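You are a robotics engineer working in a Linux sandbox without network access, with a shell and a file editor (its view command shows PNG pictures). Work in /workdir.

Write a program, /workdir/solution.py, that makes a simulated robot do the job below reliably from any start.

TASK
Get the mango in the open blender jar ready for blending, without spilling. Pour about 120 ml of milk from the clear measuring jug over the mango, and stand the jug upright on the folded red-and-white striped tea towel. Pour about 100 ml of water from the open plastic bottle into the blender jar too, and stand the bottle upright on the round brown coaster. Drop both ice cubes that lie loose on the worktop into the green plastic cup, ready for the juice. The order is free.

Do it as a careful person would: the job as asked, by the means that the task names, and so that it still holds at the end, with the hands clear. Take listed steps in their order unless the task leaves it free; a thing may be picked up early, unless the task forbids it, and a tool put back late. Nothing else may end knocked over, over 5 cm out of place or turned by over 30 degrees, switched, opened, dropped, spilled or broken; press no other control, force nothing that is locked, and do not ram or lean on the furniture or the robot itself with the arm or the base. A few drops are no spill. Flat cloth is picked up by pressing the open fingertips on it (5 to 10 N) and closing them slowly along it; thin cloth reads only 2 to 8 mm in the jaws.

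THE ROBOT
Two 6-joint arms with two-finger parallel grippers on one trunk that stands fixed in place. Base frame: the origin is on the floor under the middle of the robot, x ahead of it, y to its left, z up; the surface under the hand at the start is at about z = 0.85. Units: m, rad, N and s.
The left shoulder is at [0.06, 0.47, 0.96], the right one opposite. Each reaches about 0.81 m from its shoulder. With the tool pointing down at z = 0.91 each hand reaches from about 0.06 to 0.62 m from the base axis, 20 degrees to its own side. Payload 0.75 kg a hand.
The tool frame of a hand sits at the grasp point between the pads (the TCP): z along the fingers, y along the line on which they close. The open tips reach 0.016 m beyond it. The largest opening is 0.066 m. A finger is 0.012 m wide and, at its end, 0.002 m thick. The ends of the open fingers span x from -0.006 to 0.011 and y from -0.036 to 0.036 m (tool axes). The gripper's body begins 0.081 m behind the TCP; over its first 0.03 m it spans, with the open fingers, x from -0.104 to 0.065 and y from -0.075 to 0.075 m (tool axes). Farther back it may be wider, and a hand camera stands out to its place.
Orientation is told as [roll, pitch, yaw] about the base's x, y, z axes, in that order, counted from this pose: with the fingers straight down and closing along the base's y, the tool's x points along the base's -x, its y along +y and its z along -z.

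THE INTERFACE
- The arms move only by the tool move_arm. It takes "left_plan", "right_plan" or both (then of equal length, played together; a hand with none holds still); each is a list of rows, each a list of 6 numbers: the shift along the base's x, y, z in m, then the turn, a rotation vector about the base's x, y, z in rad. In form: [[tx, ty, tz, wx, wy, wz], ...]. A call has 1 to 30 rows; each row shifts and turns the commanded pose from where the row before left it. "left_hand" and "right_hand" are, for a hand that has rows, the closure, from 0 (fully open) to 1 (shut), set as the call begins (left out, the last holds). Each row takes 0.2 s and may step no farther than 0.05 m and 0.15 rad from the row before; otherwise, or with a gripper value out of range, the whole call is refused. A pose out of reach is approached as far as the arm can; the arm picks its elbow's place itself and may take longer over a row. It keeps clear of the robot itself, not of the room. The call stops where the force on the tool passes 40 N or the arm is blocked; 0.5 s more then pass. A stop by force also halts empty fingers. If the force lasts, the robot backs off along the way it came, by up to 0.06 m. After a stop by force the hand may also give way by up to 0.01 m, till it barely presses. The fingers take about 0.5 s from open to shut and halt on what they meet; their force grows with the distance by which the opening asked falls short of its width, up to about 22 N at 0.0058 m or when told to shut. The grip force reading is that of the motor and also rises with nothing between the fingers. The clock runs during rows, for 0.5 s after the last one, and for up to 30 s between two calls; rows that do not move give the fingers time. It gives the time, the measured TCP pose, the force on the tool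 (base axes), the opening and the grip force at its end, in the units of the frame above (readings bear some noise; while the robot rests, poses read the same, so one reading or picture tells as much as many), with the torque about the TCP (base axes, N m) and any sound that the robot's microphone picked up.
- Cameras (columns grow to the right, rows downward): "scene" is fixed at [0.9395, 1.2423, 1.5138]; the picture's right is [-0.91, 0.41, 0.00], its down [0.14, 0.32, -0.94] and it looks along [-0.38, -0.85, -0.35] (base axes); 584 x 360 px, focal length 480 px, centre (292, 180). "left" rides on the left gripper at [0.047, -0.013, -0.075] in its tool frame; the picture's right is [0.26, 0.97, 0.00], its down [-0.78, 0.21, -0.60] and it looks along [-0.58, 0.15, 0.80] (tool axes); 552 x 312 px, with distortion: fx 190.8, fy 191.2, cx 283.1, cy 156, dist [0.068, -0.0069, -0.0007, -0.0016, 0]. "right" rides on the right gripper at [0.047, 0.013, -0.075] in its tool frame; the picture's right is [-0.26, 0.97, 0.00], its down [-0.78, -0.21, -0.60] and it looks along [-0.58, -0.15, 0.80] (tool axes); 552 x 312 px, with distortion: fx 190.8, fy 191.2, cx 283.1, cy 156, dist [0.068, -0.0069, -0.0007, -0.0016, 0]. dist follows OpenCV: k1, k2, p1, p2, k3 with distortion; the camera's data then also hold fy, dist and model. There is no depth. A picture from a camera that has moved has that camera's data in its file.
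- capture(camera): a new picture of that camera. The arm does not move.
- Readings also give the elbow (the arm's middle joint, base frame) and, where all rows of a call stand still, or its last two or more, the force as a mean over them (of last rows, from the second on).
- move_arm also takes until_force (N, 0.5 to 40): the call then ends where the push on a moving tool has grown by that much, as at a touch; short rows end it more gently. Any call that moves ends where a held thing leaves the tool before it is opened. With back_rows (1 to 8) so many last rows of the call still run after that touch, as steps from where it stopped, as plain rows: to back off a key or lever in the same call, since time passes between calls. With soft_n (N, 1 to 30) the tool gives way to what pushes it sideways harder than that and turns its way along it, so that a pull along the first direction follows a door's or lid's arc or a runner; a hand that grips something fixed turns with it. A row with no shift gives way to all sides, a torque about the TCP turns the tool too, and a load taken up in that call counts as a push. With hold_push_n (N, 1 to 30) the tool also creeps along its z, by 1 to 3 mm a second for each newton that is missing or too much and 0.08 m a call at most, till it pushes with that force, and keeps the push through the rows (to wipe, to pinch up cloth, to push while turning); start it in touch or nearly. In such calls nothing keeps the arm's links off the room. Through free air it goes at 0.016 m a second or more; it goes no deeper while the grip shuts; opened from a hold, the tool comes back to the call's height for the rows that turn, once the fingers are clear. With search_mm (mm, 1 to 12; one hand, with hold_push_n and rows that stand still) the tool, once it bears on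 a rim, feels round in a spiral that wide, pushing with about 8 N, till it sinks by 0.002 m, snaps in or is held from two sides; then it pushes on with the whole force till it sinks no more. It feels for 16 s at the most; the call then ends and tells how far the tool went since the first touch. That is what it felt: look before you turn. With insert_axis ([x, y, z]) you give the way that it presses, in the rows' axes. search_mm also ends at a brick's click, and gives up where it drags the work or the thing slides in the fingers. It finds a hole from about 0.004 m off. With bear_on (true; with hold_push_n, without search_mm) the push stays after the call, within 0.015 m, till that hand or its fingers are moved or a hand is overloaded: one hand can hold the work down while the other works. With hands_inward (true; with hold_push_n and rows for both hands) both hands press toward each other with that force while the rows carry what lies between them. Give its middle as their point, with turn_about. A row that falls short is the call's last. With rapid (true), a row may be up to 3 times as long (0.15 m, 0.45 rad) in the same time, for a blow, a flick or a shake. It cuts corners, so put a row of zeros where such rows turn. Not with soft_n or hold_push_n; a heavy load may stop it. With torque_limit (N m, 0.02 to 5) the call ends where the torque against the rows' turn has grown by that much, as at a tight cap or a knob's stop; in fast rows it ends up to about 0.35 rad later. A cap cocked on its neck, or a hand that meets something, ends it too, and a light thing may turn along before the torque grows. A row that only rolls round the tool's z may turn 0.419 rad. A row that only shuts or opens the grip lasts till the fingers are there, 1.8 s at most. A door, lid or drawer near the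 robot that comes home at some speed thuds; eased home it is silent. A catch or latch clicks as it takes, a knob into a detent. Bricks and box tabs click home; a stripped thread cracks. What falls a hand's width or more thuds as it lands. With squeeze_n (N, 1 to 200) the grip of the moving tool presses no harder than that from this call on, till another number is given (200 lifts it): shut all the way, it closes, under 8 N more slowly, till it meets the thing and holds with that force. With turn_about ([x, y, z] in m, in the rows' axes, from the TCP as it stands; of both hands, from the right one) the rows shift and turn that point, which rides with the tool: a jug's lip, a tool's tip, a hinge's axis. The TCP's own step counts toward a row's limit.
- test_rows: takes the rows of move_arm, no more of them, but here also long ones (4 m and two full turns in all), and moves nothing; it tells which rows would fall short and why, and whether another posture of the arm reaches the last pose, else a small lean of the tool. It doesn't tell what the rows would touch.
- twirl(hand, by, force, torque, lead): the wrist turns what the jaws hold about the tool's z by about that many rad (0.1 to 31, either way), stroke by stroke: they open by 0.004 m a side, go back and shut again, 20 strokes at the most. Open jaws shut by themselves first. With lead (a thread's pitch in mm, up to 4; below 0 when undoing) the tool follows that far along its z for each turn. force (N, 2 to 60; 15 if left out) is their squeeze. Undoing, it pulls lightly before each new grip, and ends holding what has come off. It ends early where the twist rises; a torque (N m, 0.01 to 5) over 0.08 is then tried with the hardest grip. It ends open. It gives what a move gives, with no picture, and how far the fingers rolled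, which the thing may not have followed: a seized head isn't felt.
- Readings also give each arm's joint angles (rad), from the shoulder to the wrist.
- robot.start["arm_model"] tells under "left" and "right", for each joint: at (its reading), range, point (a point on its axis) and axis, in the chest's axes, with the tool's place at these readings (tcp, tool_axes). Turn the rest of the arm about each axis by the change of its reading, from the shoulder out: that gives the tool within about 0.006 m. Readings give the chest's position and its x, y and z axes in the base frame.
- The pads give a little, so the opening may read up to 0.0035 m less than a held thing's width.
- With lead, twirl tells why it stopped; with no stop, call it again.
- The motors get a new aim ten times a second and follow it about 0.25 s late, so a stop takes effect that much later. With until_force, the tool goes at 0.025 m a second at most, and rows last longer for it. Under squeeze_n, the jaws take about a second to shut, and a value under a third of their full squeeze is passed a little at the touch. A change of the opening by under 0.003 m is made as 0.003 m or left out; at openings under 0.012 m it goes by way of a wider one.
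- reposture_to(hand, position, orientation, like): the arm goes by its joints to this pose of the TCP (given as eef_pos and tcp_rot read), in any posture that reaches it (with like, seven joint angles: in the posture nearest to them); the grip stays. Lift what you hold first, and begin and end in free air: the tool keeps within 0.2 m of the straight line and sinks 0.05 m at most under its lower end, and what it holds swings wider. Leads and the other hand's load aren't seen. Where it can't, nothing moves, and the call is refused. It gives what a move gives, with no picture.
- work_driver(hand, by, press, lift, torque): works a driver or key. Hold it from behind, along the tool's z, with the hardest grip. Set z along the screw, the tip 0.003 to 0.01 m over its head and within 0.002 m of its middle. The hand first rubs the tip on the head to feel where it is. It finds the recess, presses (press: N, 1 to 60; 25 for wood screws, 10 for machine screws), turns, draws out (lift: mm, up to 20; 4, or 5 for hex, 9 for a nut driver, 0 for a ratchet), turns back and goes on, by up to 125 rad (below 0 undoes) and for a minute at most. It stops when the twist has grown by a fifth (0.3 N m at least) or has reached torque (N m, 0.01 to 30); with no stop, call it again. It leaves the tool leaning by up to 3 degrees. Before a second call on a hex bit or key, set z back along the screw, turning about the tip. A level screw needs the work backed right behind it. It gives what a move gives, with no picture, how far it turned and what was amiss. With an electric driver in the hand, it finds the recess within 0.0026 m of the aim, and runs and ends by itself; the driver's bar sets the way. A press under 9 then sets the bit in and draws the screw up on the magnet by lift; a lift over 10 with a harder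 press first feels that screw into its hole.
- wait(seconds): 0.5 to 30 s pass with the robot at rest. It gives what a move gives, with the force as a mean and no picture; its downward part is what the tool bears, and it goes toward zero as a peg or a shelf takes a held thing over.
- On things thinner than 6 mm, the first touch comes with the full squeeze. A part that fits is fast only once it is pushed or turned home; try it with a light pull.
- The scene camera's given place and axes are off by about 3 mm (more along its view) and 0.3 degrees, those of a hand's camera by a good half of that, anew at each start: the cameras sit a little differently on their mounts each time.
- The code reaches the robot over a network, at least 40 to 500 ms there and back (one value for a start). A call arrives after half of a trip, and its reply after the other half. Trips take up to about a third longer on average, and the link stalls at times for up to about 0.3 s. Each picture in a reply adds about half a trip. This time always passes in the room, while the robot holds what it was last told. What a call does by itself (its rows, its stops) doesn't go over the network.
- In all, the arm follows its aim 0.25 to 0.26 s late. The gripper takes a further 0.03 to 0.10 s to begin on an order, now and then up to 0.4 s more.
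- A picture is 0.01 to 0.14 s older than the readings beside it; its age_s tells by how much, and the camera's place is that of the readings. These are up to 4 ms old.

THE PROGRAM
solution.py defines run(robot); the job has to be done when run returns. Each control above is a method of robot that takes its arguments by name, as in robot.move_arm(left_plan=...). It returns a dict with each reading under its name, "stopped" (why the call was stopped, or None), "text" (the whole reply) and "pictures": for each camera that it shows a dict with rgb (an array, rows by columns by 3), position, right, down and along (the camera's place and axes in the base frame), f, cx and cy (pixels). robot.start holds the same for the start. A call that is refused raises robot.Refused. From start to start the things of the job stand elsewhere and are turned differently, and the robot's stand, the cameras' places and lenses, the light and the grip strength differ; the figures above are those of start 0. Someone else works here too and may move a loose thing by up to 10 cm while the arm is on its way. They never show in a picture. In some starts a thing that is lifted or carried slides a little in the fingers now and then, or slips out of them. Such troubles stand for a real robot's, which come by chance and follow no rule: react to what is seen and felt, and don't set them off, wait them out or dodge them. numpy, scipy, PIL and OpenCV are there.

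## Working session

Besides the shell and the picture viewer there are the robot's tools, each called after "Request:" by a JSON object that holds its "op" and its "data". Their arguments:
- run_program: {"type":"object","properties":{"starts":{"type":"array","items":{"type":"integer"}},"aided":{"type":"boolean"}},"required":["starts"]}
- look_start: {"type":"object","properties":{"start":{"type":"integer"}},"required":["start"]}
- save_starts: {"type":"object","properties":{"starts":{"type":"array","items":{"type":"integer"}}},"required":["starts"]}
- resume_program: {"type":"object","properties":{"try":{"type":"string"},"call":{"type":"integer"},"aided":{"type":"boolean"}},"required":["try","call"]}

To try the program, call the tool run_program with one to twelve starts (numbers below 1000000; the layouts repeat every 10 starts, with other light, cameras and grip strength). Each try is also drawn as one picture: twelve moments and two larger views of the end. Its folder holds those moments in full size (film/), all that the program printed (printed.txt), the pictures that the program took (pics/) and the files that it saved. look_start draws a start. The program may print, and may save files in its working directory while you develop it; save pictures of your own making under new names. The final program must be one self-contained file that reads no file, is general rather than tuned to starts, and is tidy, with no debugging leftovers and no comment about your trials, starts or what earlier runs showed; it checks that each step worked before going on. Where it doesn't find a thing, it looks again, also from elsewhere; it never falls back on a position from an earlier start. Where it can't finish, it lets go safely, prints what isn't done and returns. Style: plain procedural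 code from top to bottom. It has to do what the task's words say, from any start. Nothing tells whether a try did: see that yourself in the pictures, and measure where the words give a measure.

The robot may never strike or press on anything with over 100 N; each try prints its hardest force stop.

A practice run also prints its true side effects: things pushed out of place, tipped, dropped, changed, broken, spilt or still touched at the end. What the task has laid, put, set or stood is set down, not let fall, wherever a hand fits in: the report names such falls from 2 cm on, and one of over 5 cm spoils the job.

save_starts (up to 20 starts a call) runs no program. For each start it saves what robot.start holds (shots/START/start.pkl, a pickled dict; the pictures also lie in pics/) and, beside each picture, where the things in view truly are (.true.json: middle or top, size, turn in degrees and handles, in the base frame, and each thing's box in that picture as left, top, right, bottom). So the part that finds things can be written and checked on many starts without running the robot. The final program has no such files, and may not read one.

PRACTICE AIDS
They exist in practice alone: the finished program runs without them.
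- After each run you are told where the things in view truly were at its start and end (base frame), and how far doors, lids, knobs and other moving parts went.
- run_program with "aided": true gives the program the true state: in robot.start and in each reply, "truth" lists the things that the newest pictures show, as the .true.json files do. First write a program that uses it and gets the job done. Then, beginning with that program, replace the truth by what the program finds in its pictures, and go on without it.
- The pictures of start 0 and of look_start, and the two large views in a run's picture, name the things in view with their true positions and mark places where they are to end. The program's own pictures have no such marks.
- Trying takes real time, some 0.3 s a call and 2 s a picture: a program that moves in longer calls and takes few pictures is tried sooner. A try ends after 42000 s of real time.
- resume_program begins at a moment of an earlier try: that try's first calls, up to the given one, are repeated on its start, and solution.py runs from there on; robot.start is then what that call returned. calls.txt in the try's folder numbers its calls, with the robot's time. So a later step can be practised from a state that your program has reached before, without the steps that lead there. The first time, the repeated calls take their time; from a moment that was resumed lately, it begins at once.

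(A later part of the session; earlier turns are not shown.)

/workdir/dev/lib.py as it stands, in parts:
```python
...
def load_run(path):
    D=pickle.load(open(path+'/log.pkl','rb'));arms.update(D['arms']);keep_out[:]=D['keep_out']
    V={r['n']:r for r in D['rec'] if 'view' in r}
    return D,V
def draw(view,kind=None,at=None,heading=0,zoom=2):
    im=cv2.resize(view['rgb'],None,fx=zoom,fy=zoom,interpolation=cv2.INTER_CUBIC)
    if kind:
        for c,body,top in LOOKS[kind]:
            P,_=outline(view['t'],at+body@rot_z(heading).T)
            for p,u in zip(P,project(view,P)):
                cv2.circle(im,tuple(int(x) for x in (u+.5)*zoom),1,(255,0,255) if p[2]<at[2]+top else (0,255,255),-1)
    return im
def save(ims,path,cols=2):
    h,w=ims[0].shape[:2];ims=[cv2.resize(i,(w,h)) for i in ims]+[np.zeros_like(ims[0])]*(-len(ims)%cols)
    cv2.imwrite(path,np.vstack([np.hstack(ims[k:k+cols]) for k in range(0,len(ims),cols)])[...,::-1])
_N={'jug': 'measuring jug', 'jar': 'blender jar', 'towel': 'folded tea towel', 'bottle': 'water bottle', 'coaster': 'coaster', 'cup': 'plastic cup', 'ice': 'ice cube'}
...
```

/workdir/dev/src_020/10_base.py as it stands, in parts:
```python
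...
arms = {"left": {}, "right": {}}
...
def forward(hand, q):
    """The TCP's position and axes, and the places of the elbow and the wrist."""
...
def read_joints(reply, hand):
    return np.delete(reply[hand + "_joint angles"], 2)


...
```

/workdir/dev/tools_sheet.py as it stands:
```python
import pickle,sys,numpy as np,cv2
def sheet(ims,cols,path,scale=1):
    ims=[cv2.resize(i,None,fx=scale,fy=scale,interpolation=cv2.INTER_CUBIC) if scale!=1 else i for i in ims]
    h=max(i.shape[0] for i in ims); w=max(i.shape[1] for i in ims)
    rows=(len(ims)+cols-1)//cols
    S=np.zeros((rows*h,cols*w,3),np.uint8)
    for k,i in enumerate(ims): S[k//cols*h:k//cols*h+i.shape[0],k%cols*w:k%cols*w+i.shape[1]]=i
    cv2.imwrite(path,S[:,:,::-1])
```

View /workdir/runs/021_start35/film.png

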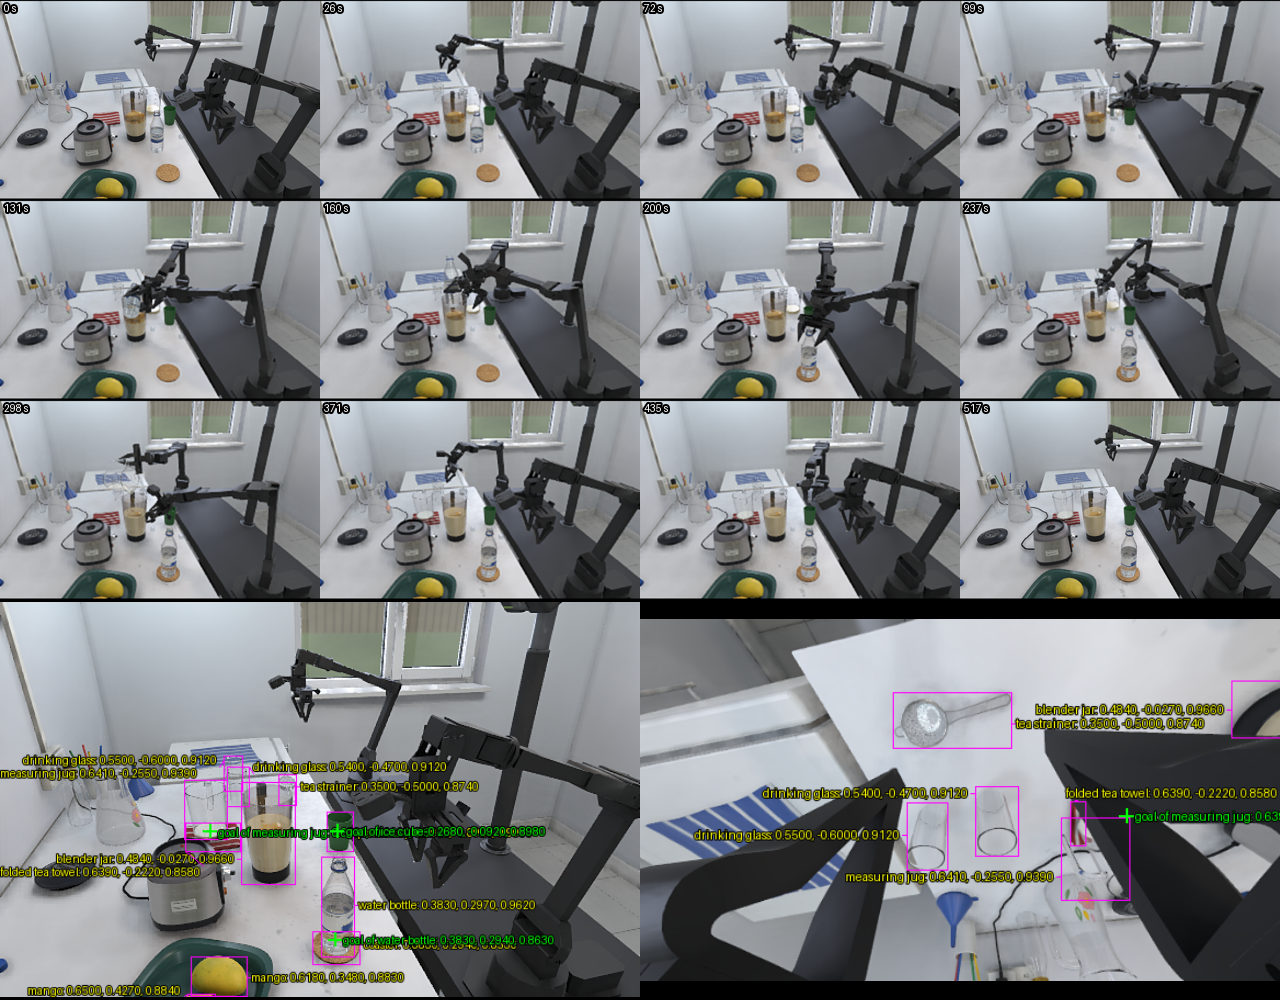

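```bash
cd /workdir; export OMP_NUM_THREADS=1 OPENBLAS_NUM_THREADS=1; cat dev/lib.py; sed -n '/left -> its rest/,/touch True 50/p' runs/021_start35/log.txt | cut -c1-150 | tail -42; ls runs/021_start35/pics | tr '\n' ' '; grep -h touch runs/02[01]*/log.txt | awk '{print $5}' | tr '\n' ' '
python3 - <<'E'
exec(open('/workdir/dev/lib.py').read())
D,V=load_run('/workdir/runs/021_start35')
for r in D['rec']:
    if 130<=r['n']<=200 and 'right_eef_pos' in r['reply']:
        q=r['reply']; print(r['n'],r['call'],q['time_s'],q['right_eef_pos'],q['right_grip_width'],q['right_grip_force'],q['right_force'],q['right_moment'],q.get('stopped'))
E
```

```text
import glob,pickle,sys,time
sys.path.insert(0,"/workdir/dev")
for f in sorted(glob.glob('/workdir/dev/src/*.py')): exec(compile(open(f).read(),f,'exec'))
from tools_sheet import sheet
np.set_printoptions(suppress=True,linewidth=200,precision=4)
def load_survey(path):
    D=pickle.load(open(path,'rb'))
    for h in arms: arms[h].clear(); set_up_arm(D['start'],h)
    views=[];T={}
    for l in D['log']:
        arms[l['h']]['q']=read_joints(l['r'],l['h']);views.append(make_view(l['pic'],l['h']))
        for t in l['truth'] or []: T[(t['name'],tuple(t['centre']))]=t
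    return D,views,list(T.values())
def truth(T,n): return [t for t in T if t['name']==n]
def ortho(v,o,a,b,ra,rb,mm=4,grid=10):
    s=np.arange(ra[0],ra[1],1/mm);t=np.arange(rb[1],rb[0],-1/mm)
    P=np.array(o)+s[None,:,None]*.001*np.array(a)+t[:,None,None]*.001*np.array(b)
    u=project(v,P).astype(np.float32);im=cv2.remap(v['rgb'],u[...,0],u[...,1],cv2.INTER_CUBIC).copy()
    if grid:
      for x in range(-300,300,grid):
        for y in range(-300,300,grid):
            if ra[0]<=x<ra[1] and rb[0]<y<=rb[1]:
                c=(int((x-ra[0])*mm),int((rb[1]-y)*mm));cv2.circle(im,c,2 if x%50==0 and y%50==0 else 1,(255,0,255),-1)
                if x==(ra[0]//grid+1)*grid and y%20==0: cv2.putText(im,str(y),c,0,.4,(200,0,0))
                if y==(rb[0]//grid+1)*grid and x%20==0: cv2.putText(im,str(x),c,0,.4,(200,0,0))
    return im
def unwrap(v,c,rad,zs,angs):
    """rows: heights zs (top first), columns: angles from the direction toward the camera"""
    a0=np.arctan2(*(v['t']-c)[[1,0]]);A=a0+np.radians(angs)[None];Z=np.asarray(zs)[:,None];r=rad(Z)
    P=np.stack([c[0]+r*np.cos(A),c[1]+r*np.sin(A),c[2]+Z+0*A],-1)
    u=project(v,P).astype(np.float32);return cv2.remap(v['rgb'],u[...,0],u[...,1],cv2.INTER_CUBIC)
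def load_run(path):
    D=pickle.load(open(path+'/log.pkl','rb'));arms.update(D['arms']);keep_out[:]=D['keep_out']
    V={r['n']:r for r in D['rec'] if 'view' in r}
    return D,V
def draw(view,kind=None,at=None,heading=0,zoom=2):
    im=cv2.resize(view['rgb'],None,fx=zoom,fy=zoom,interpolation=cv2.INTER_CUBIC)
    if kind:
        for c,body,top in LOOKS[kind]:
            P,_=outline(view['t'],at+body@rot_z(heading).T)
            for p,u in zip(P,project(view,P)):
                cv2.circle(im,tuple(int(x) for x in (u+.5)*zoom),1,(255,0,255) if p[2]<at[2]+top else (0,255,255),-1)
    return im
def save(ims,path,cols=2):
    h,w=ims[0].shape[:2];ims=[cv2.resize(i,(w,h)) for i in ims]+[np.zeros_like(ims[0])]*(-len(ims)%cols)
    cv2.imwrite(path,np.vstack([np.hstack(ims[k:k+cols]) for k in range(0,len(ims),cols)])[...,::-1])
_N={'jug': 'measuring jug', 'jar': 'blender jar', 'towel': 'folded tea towel', 'bottle': 'water bottle', 'coaster': 'coaster', 'cup': 'plastic cup', 'ice': 'ice cube'}
def feet(T,k):
    out=[]
    for t in T or []:
        if t['name']==_N[k]:
            a=np.radians(t['yaw']);at=np.array([*t['centre'][:2],t['foot_top_z'][0]])
            if k=='jug': a+=np.pi;at=at+.0145*level(a)
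            if k=='jar': at=at-.026*level(a)
            out.append((at,a))
    return out

def at_height(view, pixels, z):
    rays = undistort(view, pixels) @ view["R"].T
    return view["t"] + rays * ((z - view["t"][2]) / np.minimum(rays[:, 2], -1e-3))[:, None]
236  385.1 grip right 0.066 -> 0.066 0.0
237  387.1 right -> a view of the jug cost 0.50 gap 0.111 [ 0.4  0.1  1.3 -0.   1.2  0.1] cpu 0.0
238  387.1 recognise jug 1 False [no truth] of 0.14[no truth]] 0.15[no truth]] 0.07[no truth]] 0.09[no truth]]
239  389.6 right -> a view of the jug cost 0.68 gap 0.084 [-0.   0.2  1.3  0.6  1.3 -1.1] cpu 0.0
240  389.6 recognise jug 2 False [no truth] of 0.12[no truth]] 0.06[no truth]] 0.08[no truth]] 0.08[no truth]]
241  391.7 right -> a view of the jug cost 1.11 gap 0.217 [ 0.1 -0.1  1.2  0.3  1.6 -0.5] cpu 0.0
242  391.7 recognise jug 3 False [no truth] of 0.12[no truth]] 0.16[no truth]] 0.08[no truth]] 0.08[no truth]]
243  394.8 right -> a view of the jug cost 1.09 gap 0.043 [ 1.   0.3  1.1 -0.6  1.6  1.3] cpu 0.0
244  394.8 recognise jug 3 False [no truth] of 0.11[no truth]] 0.07[no truth]] 0.06[no truth]] 0.07[no truth]]
245  397.0 right -> a view of the jug cost 1.09 gap 0.176 [ 0.8  0.   1.  -0.4  1.7  0.7] cpu 0.0
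246  397.0 recognise jug 3 False [no truth] of 0.12[no truth]] 0.12[no truth]] 0.07[no truth]] 0.05[no truth]]
247  399.3 grip left 0.066 -> 0.0658 0.0
248  400.9 grip right 0.066 -> 0.066 0.0
249  405.3 right -> a view of the cup cost 0.19 gap 0.113 [1.1 0.2 1.2 0.  1.8 0.8] cpu 0.0
250  405.3 recognise cup 1 True [no truth] of 0.96[no truth] 0.96[no truth] 0.96[no truth] 0.96[no truth]
251  407.4 right -> a view of the ice cube 2 cost 0.25 gap 0.057 [ 1.3  0.4  1.2 -0.1  1.3  0.2] cpu 0.0
252  407.4 recognise ice cube 2 1 True [no truth] of 1.00[no truth] 1.00[no truth] 0.17[no truth] 0.15[no truth]
253  409.9 right -> the ice cube 2 cost 0.25 gap 0.028 [ 1.2  0.5  1.1  0.   1.3 -0.2] cpu 0.0
255  411.3 in place? ice cube 2 True 1.00[no truth] 1.00[no truth] 0.22[no truth] 0.31[no truth]
256  413.2 grip right 0.046 -> 0.0461 0.1
263  425.8 grip right 0 -> 0.0223 9.6
267  432.2 right -> the cup cost 0.14 gap 0.071 [ 1.1  0.1  1.5 -0.   1.5  0. ] cpu 0.1
268  432.2 in place? cup True 0.43[no truth] 0.43[no truth] 0.42[no truth] 0.43[no truth]
275  443.8 grip right 0.033299999999999996 -> 0.0334 0.1
282  454.9 grip right 0.066 -> 0.066 0.1
283  456.3 right -> a view of the cup cost 0.11 gap 0.113 [1.1 0.2 1.2 0.  1.8 0. ] cpu 0.0
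285  460.2 right -> a view of the cup cost 0.07 gap 0.113 [1.1 0.2 1.2 0.  1.8 0. ] cpu 0.0
286  460.2 recognise cup 1 True [no truth] of 0.21[no truth] 0.17[no truth] 0.27[no truth] 0.94[no truth] 0.95[no truth] 0.95[no truth] 0.95[no truth]
287  462.3 right -> a view of the ice cube 1 cost 0.48 gap 0.081 [ 0.9  0.2  1.4  0.   1.4 -0.1] cpu 0.0
288  462.3 recognise ice cube 1 1 True [no truth] of 1.00[no truth] 1.00[no truth] 0.17[no truth] 0.13[no truth]
289  467.4 right -> the ice cube 1 cost 4.83 gap 0.003 [0.9 0.5 1.2 0.1 1.3 2.8] cpu 0.0
290  467.4 in place? ice cube 1 True 1.00[no truth] 1.00[no truth] 0.38[no truth] 0.27[no truth]
291  470.0 grip right 0.046 -> 0.0461 0.0
298  482.7 grip right 0 -> 0.0223 9.4
301  487.8 right -> the cup cost 0.24 gap 0.090 [ 1.1  0.4  1.2 -0.   1.6  2.5] cpu 0.0
302  487.8 in place? cup True 0.35[no truth] 0.34[no truth] 0.35[no truth] 0.35[no truth]
309  499.1 grip right 0.033299999999999996 -> 0.0334 0.1
314  508.1 grip right 0.066 -> 0.066 0.0
315  509.4 right -> a view of the cup cost 0.22 gap 0.113 [1.1 0.3 1.1 0.  1.8 2.2] cpu 0.0
317  511.8 right -> a view of the ice cost 0.52 gap 0.043 [ 1.5  0.5  1.1 -0.5  1.6  1.8] cpu 0.0
321  517.1 right -> its rest cost 0.00 gap 0.000 [-0.  -0.3  1.6  0.   1.9 -0. ] cpu 0.1
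321  517.1 end cpu 60
000_left.json 000_left.png 000_right.json 000_right.png 000_scene.json 000_scene.png 002_left.json 002_left.png 004_left.json 004_left.png 007_left.json 007_left.png 009_left.json 009_left.png 011_left.json 011_left.png 014_left.json 014_left.png 016_left.json 016_left.png 018_left.json 018_left.png 022_right.json 022_right.png 024_right.json 024_right.png 027_right.json 027_right.png 029_right.json 029_right.png 031_right.json 031_right.png 034_right.json 034_right.png 036_right.json 036_right.png 038_right.json 038_right.png 043_left.json 043_left.png 045_left.json 045_left.png 065_right.json 065_right.png 069_right.json 069_right.png 070_right.json 070_right.png 073_right.json 073_right.png 075_right.json 075_right.png 077_right.json 077_right.png 080_right.json 080_right.png 082_right.json 082_right.png 084_right.json 084_right.png 087_right.json 087_right.png 089_right.json 089_right.png 091_right.json 091_right.png 094_right.json 094_right.png 096_right.json 096_right.png 098_right.json 098_right.png 100_right.json 100_right.png 103_right.json 103_right.png 105_right.json 105_right.png 108_right.json 108_right.png 116_right.json 116_right.png 146_left.json 146_left.png 149_right.json 149_right.png 157_left.json 157_left.png 173_left.json 173_left.png 175_left.json 175_left.png 176_left.json 176_left.png 178_left.json 178_left.png 180_left.json 180_left.png 183_left.json 183_left.png 185_left.json 185_left.png 187_left.json 187_left.png 189_left.json 189_left.png 191_left.json 191_left.png 194_left.json 194_left.png 196_left.json 196_left.png 198_left.json 198_left.png 200_left.json 200_left.png 202_left.json 202_left.png 204_left.json 204_left.png 207_left.json 207_left.png 209_left.json 209_left.png 211_left.json 211_left.png 213_left.json 213_left.png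 219_left.json 219_left.png 233_right.json 233_right.png 235_right.json 235_right.png 237_right.json 237_right.png 239_right.json 239_right.png 241_right.json 241_right.png 246_right.json 246_right.png 248_right.json 248_right.png 250_right.json 250_right.png 252_right.json 252_right.png 254_right.json 254_right.png 259_right.json 259_right.png 261_right.json 261_right.png 263_right.json 263_right.png 265_right.json 265_right.png 267_right.json 267_right.png 271_right.json 271_right.png 273_right.json 273_right.png 276_right.json 276_right.png 278_right.json 278_right.png 280_right.json 280_right.png 284_right.json 284_right.png 286_right.json 286_right.png 289_right.json 289_right.png 303_right.json 303_right.png 320_right.json 320_right.png 323_right.json 323_right.png 325_right.json 325_right.png 327_right.json 327_right.png 340_right.json 340_right.png 354_right.json 354_right.png 357_right.json 357_right.png 0.0 1.8 -1.1 4.0 1.2 3.2 1.0 -1.7 -0.6 3.4 -0.1 1.9 -0.2 53.8 2.6 3.1 1.0 0.4 0.6 4.4 1.4 2.7 4.5 4.3 41.3 3.5 2.0 -0.5 -1.3 0.5 0.3 50.8 0.2 54.5 0.1 4.8 1.4 0.4 0.4 -0.1 130 reposture_to 224.5 [0.3665, -0.3714, 0.9725] 0.066 0.1 [12.9, -3.6, -2.1] [0.21, 0.06, 0.38] None
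131 reposture_to 225.9 [0.3665, -0.3714, 0.9725] 0.066 0.1 [12.3, -4.5, -0.5] [0.16, 0.09, 0.37] None
132 reposture_to 227.4 [0.3665, -0.3714, 0.9725] 0.066 0.0 [11.7, -4.6, -1.8] [0.14, 0.03, 0.31] None
134 move_arm 229.2 [0.3658, -0.3716, 0.9717] 0.0379 0.0 [8.3, -2.9, -4.2] [0.16, 0.0, 0.07] None
135 move_arm 231.9 [0.4028, -0.324, 0.9354] 0.0379 0.1 [-11.7, -4.2, 2.3] [0.33, -0.04, 0.36] None
136 move_arm 233.2 [0.408, -0.3217, 0.9322] 0.0379 0.0 [-11.7, 0.4, 1.0] [-0.3, 0.04, -0.36] None
137 move_arm 235.4 [0.408, -0.3207, 0.9327] 0.0096 25.2 [-11.5, -2.0, 2.3] [0.06, 0.19, 0.11] None
138 move_arm 237.4 [0.4083, -0.321, 0.9601] 0.0096 24.6 [0.8, -2.1, -14.4] [0.17, -0.22, 0.24] None
139 move_arm 238.7 [0.409, -0.322, 0.9701] 0.0096 25.1 [0.8, 1.1, -12.8] [-0.42, -0.31, -0.09] None
140 reposture_to 240.3 [0.4091, -0.3221, 0.9712] 0.0096 25.3 [0.9, 0.4, -11.6] [-0.29, -0.23, 0.09] None
141 reposture_to 241.8 [0.4091, -0.3221, 0.9713] 0.0096 24.6 [1.7, -0.8, -12.7] [-0.27, -0.28, 0.06] None
142 reposture_to 243.5 [0.4091, -0.3221, 0.9713] 0.0096 24.6 [2.4, -0.5, -12.5] [-0.32, -0.26, 0.1] None
143 reposture_to 245.9 [0.5044, -0.2861, 1.1135] 0.0096 24.6 [-14.6, -2.4, -10.8] [-0.07, -0.45, -0.33] None
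144 reposture_to 247.5 [0.517, -0.2682, 1.2322] 0.0096 24.7 [-3.9, -1.6, -13.9] [0.0, -0.56, -0.13] None
145 reposture_to 249.0 [0.6188, -0.2118, 1.1951] 0.0096 25.0 [-20.8, -9.4, -13.6] [-0.38, 0.32, 0.01] None
146 reposture_to 251.0 [0.6195, -0.2115, 1.195] 0.0096 25.2 [-18.6, -9.9, -12.9] [-0.41, 0.33, 0.02] None
148 reposture_to 253.6 [0.6195, -0.2114, 1.1951] 0.0096 25.0 [-19.4, -10.5, -13.5] [-0.41, 0.33, 0.02] None
151 move_arm 259.2 [0.5748, -0.1423, 1.194] 0.0096 25.2 [4.9, -2.9, -6.4] [0.1, -0.23, 0.28] None
153 move_arm 262.6 [0.5573, -0.1277, 1.2089] 0.0096 25.4 [-1.4, -4.6, -11.2] [0.11, -0.09, 0.37] None
155 move_arm 265.8 [0.5578, -0.1304, 1.2166] 0.0096 25.3 [4.4, 1.0, -8.7] [0.06, -0.04, 0.4] None
157 move_arm 269.1 [0.5541, -0.1277, 1.2271] 0.0096 25.5 [11.9, 10.8, -1.4] [0.0, 0.0, 0.22] None
159 move_arm 272.4 [0.5474, -0.1231, 1.2319] 0.0096 24.8 [3.0, 3.6, -8.1] [-0.12, -0.1, 0.16] None
161 move_arm 275.8 [0.543, -0.1179, 1.2384] 0.0096 24.4 [3.3, 1.9, -6.0] [0.04, 0.03, 0.42] None
163 move_arm 279.0 [0.5377, -0.1139, 1.2468] 0.0096 24.7 [10.2, 9.6, 4.2] [0.1, 0.12, 0.29] None
165 move_arm 282.4 [0.5316, -0.1093, 1.2512] 0.0096 24.9 [5.9, 3.5, 4.0] [0.0, 0.1, 0.44] None
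167 move_arm 285.3 [0.5303, -0.1013, 1.2435] 0.0094 25.4 [-2.8, -6.4, -0.1] [0.08, 0.13, 0.3] None
169 move_arm 287.9 [0.5283, -0.0994, 1.2442] 0.0094 25.2 [-0.5, -1.3, 0.4] [0.03, 0.05, -0.19] None
171 move_arm 290.4 [0.5274, -0.0983, 1.2445] 0.0094 24.8 [-5.8, -8.8, -3.7] [0.05, 0.05, 0.42] None
173 move_arm 292.7 [0.5275, -0.0981, 1.2442] 0.0094 25.3 [-8.6, -11.7, -6.9] [-0.06, 0.0, 0.2] None
175 move_arm 295.2 [0.5257, -0.096, 1.247] 0.0094 24.8 [-6.1, -9.0, -2.5] [0.01, 0.15, 0.43] None
177 move_arm 297.7 [0.5249, -0.0942, 1.2463] 0.0094 24.8 [-6.8, -11.4, -5.4] [-0.07, -0.04, 0.4] None
179 move_arm 299.9 [0.5247, -0.0933, 1.2474] 0.0094 25.1 [-5.3, -8.7, -3.0] [0.01, 0.04, 0.33] None
181 move_arm 303.9 [0.539, -0.1074, 1.2284] 0.0094 24.8 [-10.8, -10.2, -10.6] [-0.12, -0.07, -0.45] None
183 move_arm 310.4 [0.6145, -0.2087, 1.2156] 0.0094 25.0 [-20.8, -11.0, -16.4] [0.02, -0.38, 0.1] None
185 reposture_to 313.0 [0.6145, -0.2087, 1.2156] 0.0094 24.9 [-20.9, -11.2, -15.7] [0.04, -0.44, 0.11] None
186 reposture_to 314.7 [0.6146, -0.2087, 1.2156] 0.0094 25.6 [-21.4, -10.7, -17.2] [0.05, -0.43, 0.12] None
187 reposture_to 317.0 [0.6019, -0.3146, 1.0157] 0.0094 25.3 [2.9, 0.5, 4.9] [0.11, 0.09, 0.33] None
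188 reposture_to 319.2 [0.6017, -0.3147, 1.0155] 0.0094 25.1 [3.5, 1.3, 4.3] [0.1, 0.07, 0.33] None
190 move_arm 321.2 [0.601, -0.3153, 1.0145] 0.0094 25.0 [8.7, 3.7, 1.1] [0.11, 0.11, 0.34] None
191 move_arm 322.4 [0.6003, -0.315, 1.0135] 0.0094 25.1 [8.7, 6.0, -2.1] [-0.41, 0.04, -0.27] None
192 move_arm 323.6 [0.6004, -0.3146, 1.0133] 0.0094 25.6 [11.3, 6.3, -5.5] [-0.25, 0.16, -0.41] None
193 move_arm 325.5 [0.6005, -0.3148, 1.0076] 0.0094 24.7 [7.8, 4.6, 1.7] [-0.35, 0.17, -0.45] None
194 move_arm 326.7 [0.5998, -0.3153, 1.0054] 0.0094 24.9 [6.0, 4.6, 2.2] [-0.28, 0.2, -0.38] None
195 move_arm 327.9 [0.6, -0.3151, 1.005] 0.0094 24.8 [3.4, 4.6, 4.4] [-0.31, 0.15, -0.42] None
196 move_arm 329.2 [0.5992, -0.3157, 1.0029] 0.0094 24.3 [2.2, 3.4, 4.7] [-0.31, 0.2, -0.43] None
197 move_arm 331.0 [0.5997, -0.3156, 1.0035] 0.0384 0.0 [1.7, 0.6, 1.9] [0.06, -0.06, 0.28] None
198 move_arm 334.1 [0.5467, -0.2927, 1.0251] 0.0384 0.1 [16.4, 9.4, -2.0] [0.21, -0.11, 0.41] None
199 move_arm 335.9 [0.5456, -0.2927, 1.0245] 0.066 0.1 [12.8, 9.0, -2.6] [0.04, -0.04, 0.25] None
200 reposture_to 338.0 [0.5456, -0.2926, 1.0246] 0.066 0.0 [13.8, 8.2, -2.6] [0.02, -0.03, 0.22] None
```

```bash
cd /workdir; export OMP_NUM_THREADS=1 OPENBLAS_NUM_THREADS=1; grep touch runs/01[6-9]*/log.txt runs/02[01]*/log.txt | awk '$5>8 || $5<-8'
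python3 - <<'E'
exec(open('/workdir/dev/lib.py').read())
D,V=load_run('/workdir/runs/021_start35')
print(sorted(V))
save([draw(V[n]['view'],zoom=1.3) for n in (164,166,168,184,189,202)],'/tmp/o1.png')
for run in ['020_start26','020_start25','021_start32','021_start36']:
  D,V=load_run('/workdir/runs/'+run);last={}
  print(run)
  for r in D['rec']:
    for h in arms:
      if r['load'][h] and h+'_grip_width' in r['reply']:
        w=r['reply'][h+'_grip_width']
        if abs(w-last.get(h,0))>.00005: print('  ',r['n'],h,r['load'][h]['name'],w, r['reply'][h+'_grip_force'])
        last[h]=w
E
```

```text
runs/019_start10/log.txt:209  290.0 touch True 57.0 mm above plan [('2.5', [6])]
runs/019_start11/log.txt:109  133.3 touch True 23.1 mm above plan [('1.6', [2])]
runs/019_start11/log.txt:213  267.8 touch True 9.9 mm above plan [('3.0', [4])]
runs/019_start16/log.txt:198  247.6 touch True 53.9 mm above plan [('2.5', [6])]
runs/020_start26/log.txt:195  314.1 touch True 53.8 mm above plan [('2.7', [5])]
runs/021_start32/log.txt:122  181.8 touch True 41.3 mm above plan [('1.6', [])]
runs/021_start35/log.txt:196  329.2 touch True 50.8 mm above plan [('2.1', [])]
runs/021_start36/log.txt:200  272.9 touch True 54.5 mm above plan [('2.2', [])]
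[2, 4, 6, 8, 10, 12, 14, 16, 19, 21, 23, 25, 27, 29, 31, 33, 36, 38, 54, 57, 58, 60, 62, 64, 66, 68, 70, 72, 74, 76, 78, 80, 82, 84, 86, 88, 90, 97, 123, 126, 133, 147, 149, 150, 152, 154, 156, 158, 160, 162, 164, 166, 168, 170, 172, 174, 176, 178, 180, 182, 184, 189, 202, 204, 206, 208, 210, 214, 216, 218, 220, 222, 226, 228, 230, 232, 234, 238, 240, 242, 244, 246, 250, 252, 255, 268, 284, 286, 288, 290, 302, 316, 318]
020_start26
   43 left bottle 0.0541 32.6
   115 left bottle 0.066 0.1
   136 right jug 0.0092 32.8
   138 right jug 0.0096 33.0
   148 right jug 0.0092 33.7
   196 right jug 0.0383 0.1
   215 left ice cube 2 0.0224 9.4
020_start25
   44 left bottle 0.0542 20.8
   56 left bottle 0.0545 20.9
   80 left bottle 0.0542 20.5
   116 left bottle 0.0661 0.0
   137 right jug 0.0096 21.6
   209 right jug 0.0386 0.0
   228 right ice cube 2 0.0223 9.8
021_start32
   47 left bottle 0.054 31.7
   48 left bottle 0.0546 31.7
   85 left bottle 0.0545 31.8
   108 left bottle 0.0539 29.6
   122 left bottle 0.054 30.6
   123 left bottle 0.0659 0.1
   145 right jug 0.0095 31.9
   146 right jug 0.0097 32.2
   151 right jug 0.0095 32.5
   160 right jug 0.0094 31.7
   166 right jug 0.0092 32.2
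   178 right jug 0.0091 31.6
   188 right jug 0.0092 32.3
   219 right jug 0.0384 0.0
   244 right ice cube 2 0.0224 8.7
021_start36
   44 left bottle 0.0538 32.7
   52 left bottle 0.0539 32.4
   72 left bottle 0.0538 32.7
   118 left bottle 0.0658 0.1
   139 right jug 0.0095 32.7
   145 right jug 0.0096 32.7
   154 right jug 0.0095 32.6
   164 right jug 0.0094 33.3
   201 right jug 0.0383 0.0
   224 left ice cube 1 0.0224 9.2
```

View /tmp/o1.png

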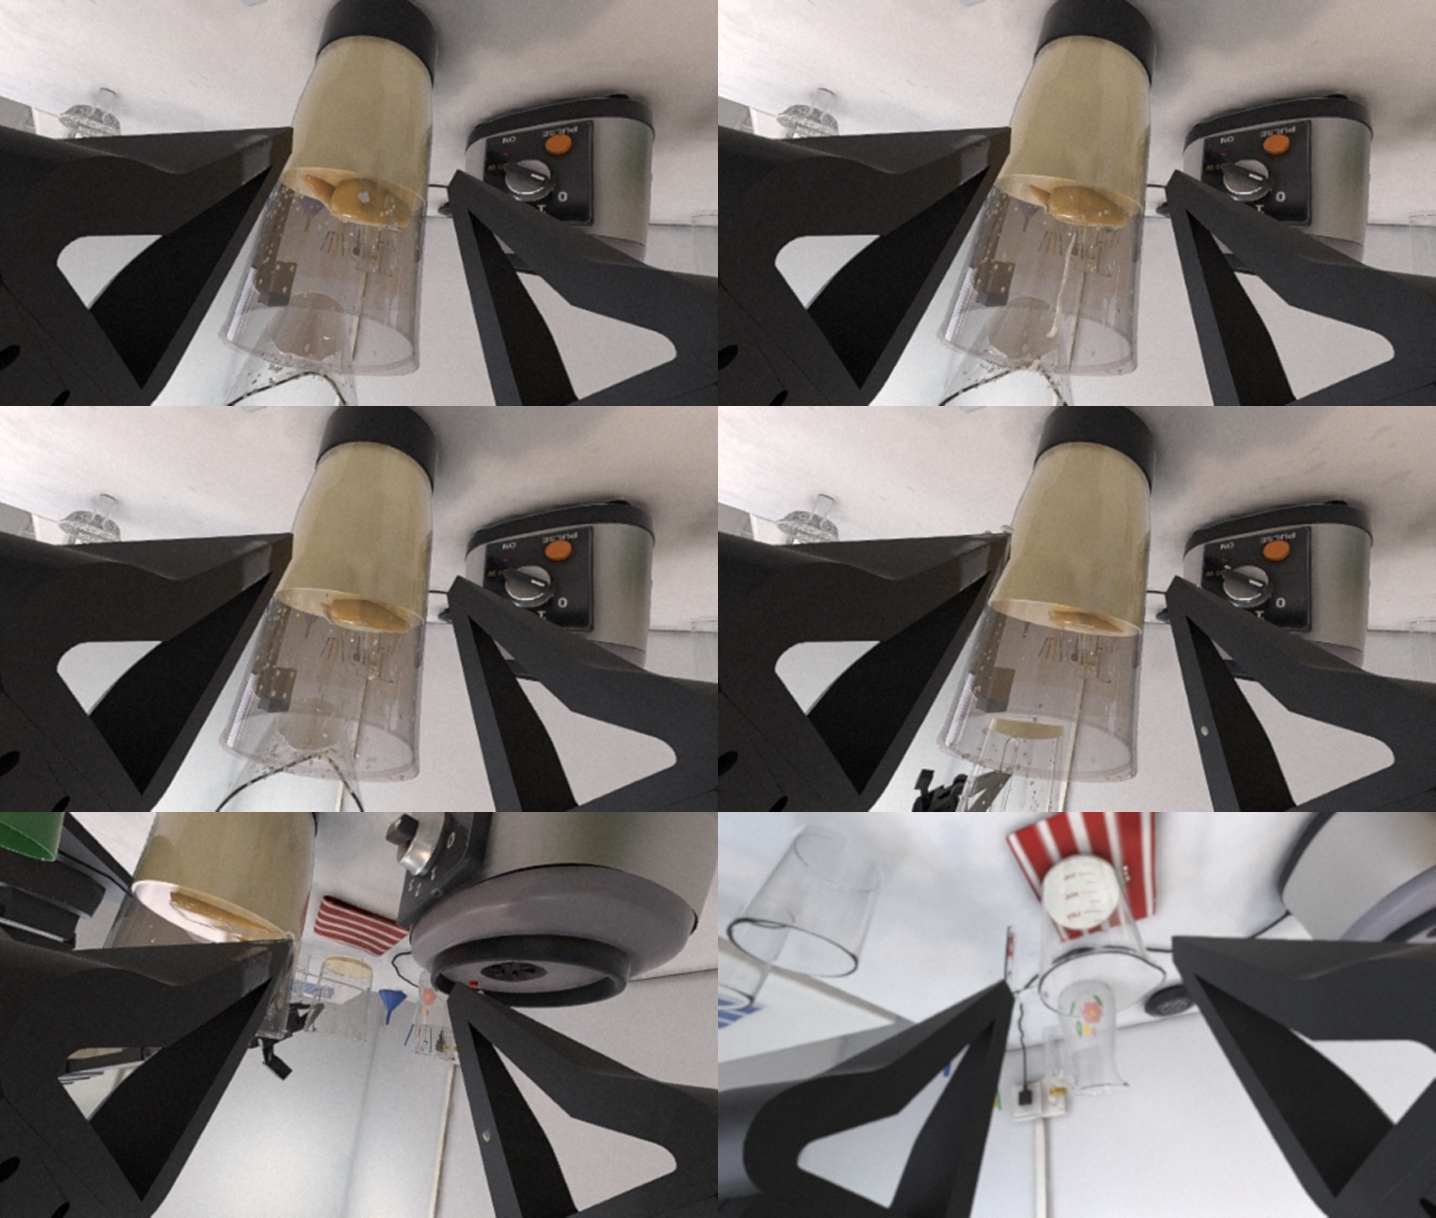

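```bash
cd /workdir; export OMP_NUM_THREADS=1 OPENBLAS_NUM_THREADS=1; cat > /tmp/slide.py <<'E'
exec(open('/workdir/dev/lib.py').read())
for run in sys.argv[2:]:
  D,V=load_run(glob.glob('/workdir/runs/'+run)[0]);print(run);q={}
  for r in D['rec']:
    for h in arms:
      if h+'_joint angles' in r['reply']: q[h]=read_joints(r['reply'],h); w={h:r['reply'][h+'_grip_width'] for h in arms}
      L=r['load'][h]
      if L and L['name']==sys.argv[1] and r['call']=='capture':
        p,R=forward(h,q[h]+arms[h]['error'][:6])[:2]
        for t in r['reply'].get('truth') or []:
          if t['name']==_N[L['name']]:
            A=R@L['axes'];mid=p+R@L['foot']+A@([-.0145,0,.073] if L['name']=='jug' else [0,0,.106])
            print('  ',r['n'],'tilt %.1f true %s'%(np.degrees(np.arccos(A[2,2])),t['tilt']),'true-model in own axes',((t['centre']-mid)@A*1000).round(),'world',((t['centre']-mid)*1000).round(),t['foot_top_z'],w[h])
E
python3 /tmp/slide.py jug 020_start26 019_start10 019_start16 020_start25 | awk 'NR%1==0' | cut -c1-150
```

```text
020_start26
   143 tilt 10.7 true 14 true-model in own axes [-9.  5. -9.] world [-8.  8. -7.] [1.068, 1.252] 0.0096
   146 tilt 10.7 true 14 true-model in own axes [-9.  5. -9.] world [-8.  8. -7.] [1.068, 1.253] 0.0096
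   147 tilt 10.7 true 14 true-model in own axes [-9.  5. -9.] world [-8.  8. -7.] [1.068, 1.253] 0.0096
   149 tilt 45.9 true 49 true-model in own axes [ -6.   4. -12.] world [-10.   9.  -3.] [1.0, 1.238] 0.0092
   151 tilt 49.3 true 52 true-model in own axes [ -6.   5. -12.] world [-10.  10.  -3.] [1.014, 1.252] 0.0092
   153 tilt 52.8 true 56 true-model in own axes [ -5.   5. -12.] world [-9.  9. -3.] [1.025, 1.265] 0.0092
   155 tilt 56.9 true 60 true-model in own axes [ -6.   4. -12.] world [-10.  10.  -1.] [1.029, 1.267] 0.0092
   157 tilt 60.0 true 63 true-model in own axes [ -5.   4. -12.] world [-10.   9.  -1.] [1.034, 1.27] 0.0092
   159 tilt 63.3 true 66 true-model in own axes [ -5.   4. -13.] world [-11.  10.  -1.] [1.046, 1.279] 0.0092
   161 tilt 67.0 true 70 true-model in own axes [ -4.   4. -12.] world [-10.   9.  -0.] [1.054, 1.285] 0.0092
   163 tilt 69.6 true 73 true-model in own axes [ -3.   4. -11.] world [-9.  9. -0.] [1.056, 1.282] 0.0092
   165 tilt 71.5 true 74 true-model in own axes [ -3.   4. -12.] world [-9.  9. -1.] [1.051, 1.273] 0.0092
   167 tilt 71.5 true 74 true-model in own axes [ -3.   3. -13.] world [-10.   9.  -0.] [1.052, 1.274] 0.0092
   169 tilt 72.0 true 75 true-model in own axes [ -3.   3. -12.] world [-10.   9.  -1.] [1.049, 1.27] 0.0092
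   171 tilt 72.7 true 75 true-model in own axes [ -3.   4. -12.] world [-9.  9. -0.] [1.052, 1.272] 0.0092
   173 tilt 73.1 true 76 true-model in own axes [ -3.   4. -11.] world [-9.  9.  0.] [1.054, 1.274] 0.0092
   175 tilt 74.1 true 77 true-model in own axes [ -3.   3. -11.] world [-9.  8.  0.] [1.053, 1.271] 0.0092
   177 tilt 65.5 true 67 true-model in own axes [ -4.   3. -11.] world [-9.  8.  0.] [1.028, 1.258] 0.0092
   179 tilt 10.3 true 12 true-model in own axes [-9.  4. -6.] world [-8.  7. -5.] [1.099, 1.278] 0.0092
   187 tilt 1.3 true 2 true-model in own axes [-6.  0. -2.] world [-1.  6. -2.] [0.918, 1.071] 0.0092
019_start10
   155 tilt 10.8 true 18 true-model in own axes [ -2.  -4. -12.] world [ -5.  -3. -11.] [1.054, 1.254] 0.0084
   157 tilt 10.8 true 18 true-model in own axes [ -2.  -4. -12.] world [ -5.  -3. -11.] [1.054, 1.254] 0.0084
   158 tilt 10.8 true 18 true-model in own axes [ -2.  -4. -12.] world [ -5.  -3. -11.] [1.054, 1.254] 0.0084
   160 tilt 45.2 true 52 true-model in own axes [ -1.  -5. -10.] world [-8. -2. -8.] [1.007, 1.257] 0.0084
   162 tilt 49.5 true 57 true-model in own axes [ -2.  -5. -10.] world [-9. -2. -6.] [1.011, 1.262] 0.0084
   164 tilt 53.1 true 60 true-model in own axes [ -1.  -5. -11.] world [-9. -2. -7.] [1.016, 1.266] 0.0084
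   166 tilt 56.7 true 64 true-model in own axes [-1. -5. -9.] world [-8. -3. -6.] [1.021, 1.269] 0.0084
   168 tilt 59.6 true 66 true-model in own axes [-2. -5. -9.] world [-9. -2. -5.] [1.023, 1.269] 0.0084
   170 tilt 63.7 true 70 true-model in own axes [-1. -5. -9.] world [-9. -3. -5.] [1.03, 1.271] 0.0081
   172 tilt 66.6 true 73 true-model in own axes [-2. -5. -9.] world [-10.  -2.  -3.] [1.033, 1.271] 0.0081
   174 tilt 68.6 true 75 true-model in own axes [-2. -5. -8.] world [-9. -3. -3.] [1.037, 1.272] 0.0081
   176 tilt 68.6 true 75 true-model in own axes [-1. -5. -9.] world [-10.  -2.  -4.] [1.035, 1.269] 0.0081
   178 tilt 68.6 true 75 true-model in own axes [-2. -6. -8.] world [-9. -3. -3.] [1.036, 1.271] 0.0081
   180 tilt 69.6 true 75 true-model in own axes [ -2. -10.  -8.] world [-10.  -7.  -5.] [1.035, 1.27] 0.0059
   182 tilt 70.5 true 76 true-model in own axes [ -1. -10.  -8.] world [-10.  -7.  -5.] [1.036, 1.27] 0.0059
   184 tilt 70.7 true 76 true-model in own axes [ -2. -10.  -7.] world [-10.  -8.  -4.] [1.038, 1.271] 0.0059
   186 tilt 71.8 true 77 true-model in own axes [ -2. -10.  -7.] world [-9. -8. -4.] [1.039, 1.271] 0.0059
   188 tilt 72.3 true 78 true-model in own axes [ -0. -11.  -7.] world [-9. -8. -5.] [1.041, 1.273] 0.0059
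   190 tilt 64.2 true 68 true-model in own axes [ -2. -10.  -6.] world [-8. -8. -4.] [1.019, 1.263] 0.0057
   192 tilt 10.5 true 15 true-model in own axes [-3. -9. -8.] world [-4. -9. -8.] [1.055, 1.245] 0.0057
   202 tilt 1.4 true 5 true-model in own axes [ -1. -11. -10.] world [-11.  -3. -10.] [0.906, 1.066] 0.0057
019_start16
   143 tilt 10.8 true 14 true-model in own axes [ -9.   6. -11.] world [-8. 10. -9.] [1.061, 1.245] 0.0096
   146 tilt 10.8 true 14 true-model in own axes [ -9.   6. -11.] world [-8. 10. -9.] [1.061, 1.245] 0.0096
   147 tilt 10.8 true 14 true-model in own axes [ -9.   6. -11.] world [-8. 10. -9.] [1.061, 1.245] 0.0096
   149 tilt 46.0 true 49 true-model in own axes [ -5.   7. -12.] world [-8. 12. -4.] [1.0, 1.239] 0.0096
   151 tilt 49.2 true 52 true-model in own axes [ -4.   8. -12.] world [-7. 12. -5.] [1.011, 1.252] 0.0096
   153 tilt 53.3 true 56 true-model in own axes [ -3.   8. -14.] world [-9. 14. -5.] [1.02, 1.261] 0.0096
   155 tilt 56.4 true 60 true-model in own axes [ -2.   7. -14.] world [-9. 13. -5.] [1.028, 1.268] 0.0096
   157 tilt 60.1 true 63 true-model in own axes [ -3.   8. -13.] world [-8. 13. -3.] [1.034, 1.272] 0.0096
   159 tilt 63.3 true 67 true-model in own axes [ -3.   8. -13.] world [-9. 13. -2.] [1.04, 1.275] 0.0096
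   161 tilt 67.0 true 70 true-model in own axes [ -2.   7. -13.] world [-8. 13. -2.] [1.049, 1.281] 0.0096
   163 tilt 70.3 true 74 true-model in own axes [ -1.   7. -13.] world [-7. 12. -2.] [1.055, 1.282] 0.0093
   165 tilt 71.7 true 75 true-model in own axes [ -0.   8. -12.] world [-7. 13. -2.] [1.049, 1.273] 0.0093
   167 tilt 72.2 true 76 true-model in own axes [ -1.   8. -12.] world [-7. 12. -2.] [1.048, 1.27] 0.0093
   169 tilt 73.6 true 77 true-model in own axes [ -2.   7. -12.] world [-7. 12. -0.] [1.051, 1.271] 0.0093
   171 tilt 73.7 true 77 true-model in own axes [ -1.   7. -12.] world [-7. 12. -1.] [1.051, 1.271] 0.0093
   173 tilt 74.0 true 77 true-model in own axes [ -1.   7. -12.] world [-7. 12. -1.] [1.052, 1.272] 0.0093
   175 tilt 74.4 true 78 true-model in own axes [ -1.   7. -13.] world [-8. 12. -1.] [1.05, 1.269] 0.0093
   177 tilt 75.1 true 78 true-model in own axes [ -1.   7. -12.] world [-8. 12. -1.] [1.052, 1.27] 0.0093
   179 tilt 75.3 true 78 true-model in own axes [ -1.   7. -13.] world [-8. 12. -1.] [1.052, 1.269] 0.0093
   181 tilt 66.8 true 70 true-model in own axes [ -1.   7. -13.] world [-8. 12. -3.] [1.03, 1.259] 0.0093
   183 tilt 10.1 true 13 true-model in own axes [-9.  9. -9.] world [-7. 12. -7.] [1.1, 1.284] 0.0093
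   191 tilt 1.1 true 4 true-model in own axes [-8.  5. -6.] world [ 3.  8. -6.] [0.912, 1.07] 0.0093
020_start25
   144 tilt 10.9 true 14 true-model in own axes [-4. -2. -5.] world [ 5. -3. -4.] [1.071, 1.255] 0.0096
   146 tilt 10.9 true 14 true-model in own axes [-4. -2. -5.] world [ 5. -3. -4.] [1.071, 1.255] 0.0096
   147 tilt 10.9 true 14 true-model in own axes [-4. -2. -5.] world [ 5. -3. -4.] [1.071, 1.255] 0.0096
   149 tilt 45.9 true 48 true-model in own axes [-4. -4. -7.] world [ 8. -4. -2.] [1.007, 1.243] 0.0096
   151 tilt 48.8 true 51 true-model in own axes [-3. -4. -7.] world [ 8. -3. -2.] [1.018, 1.255] 0.0096
   153 tilt 53.6 true 56 true-model in own axes [-3. -4. -6.] world [ 7. -3. -1.] [1.027, 1.264] 0.0096
   155 tilt 56.6 true 59 true-model in own axes [-3. -4. -7.] world [ 7. -4. -1.] [1.033, 1.27] 0.0096
   157 tilt 59.6 true 62 true-model in own axes [-3. -3. -7.] world [ 7. -4. -0.] [1.038, 1.272] 0.0096
   159 tilt 63.4 true 66 true-model in own axes [-3. -3. -6.] world [ 7. -4.  1.] [1.046, 1.278] 0.0096
   161 tilt 67.0 true 69 true-model in own axes [-3. -3. -7.] world [ 7. -4.  0.] [1.051, 1.28] 0.0096
   163 tilt 70.3 true 72 true-model in own axes [-3. -3. -6.] world [ 6. -4.  1.] [1.058, 1.282] 0.0096
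   165 tilt 71.1 true 73 true-model in own axes [-1. -3. -6.] world [ 6. -3. -0.] [1.057, 1.28] 0.0096
   167 tilt 71.8 true 74 true-model in own axes [-3. -2. -7.] world [ 6. -4.  1.] [1.05, 1.27] 0.0096
   169 tilt 72.0 true 74 true-model in own axes [-3. -3. -6.] world [ 6. -4.  1.] [1.05, 1.269] 0.0096
   171 tilt 73.2 true 75 true-model in own axes [-2. -4. -7.] world [ 7. -4.  1.] [1.054, 1.273] 0.0096
   173 tilt 73.4 true 75 true-model in own axes [-2. -2. -6.] world [ 6. -4.  1.] [1.052, 1.271] 0.0096
   175 tilt 73.6 true 76 true-model in own axes [-3. -3. -7.] world [ 7. -4.  1.] [1.053, 1.271] 0.0096
   177 tilt 73.6 true 76 true-model in own axes [-3. -3. -7.] world [ 7. -4.  1.] [1.053, 1.271] 0.0096
   179 tilt 74.7 true 77 true-model in own axes [-3. -3. -7.] world [ 6. -4.  2.] [1.054, 1.269] 0.0096
   181 tilt 65.4 true 67 true-model in own axes [-2. -2. -5.] world [ 5. -3.  0.] [1.034, 1.262] 0.0096
   183 tilt 10.6 true 13 true-model in own axes [-5. -3. -4.] world [ 5. -4. -3.] [1.102, 1.285] 0.0096
   188 tilt 1.3 true 3 true-model in own axes [-5. -5. -3.] world [ 3. -6. -3.] [0.918, 1.073] 0.0096
```

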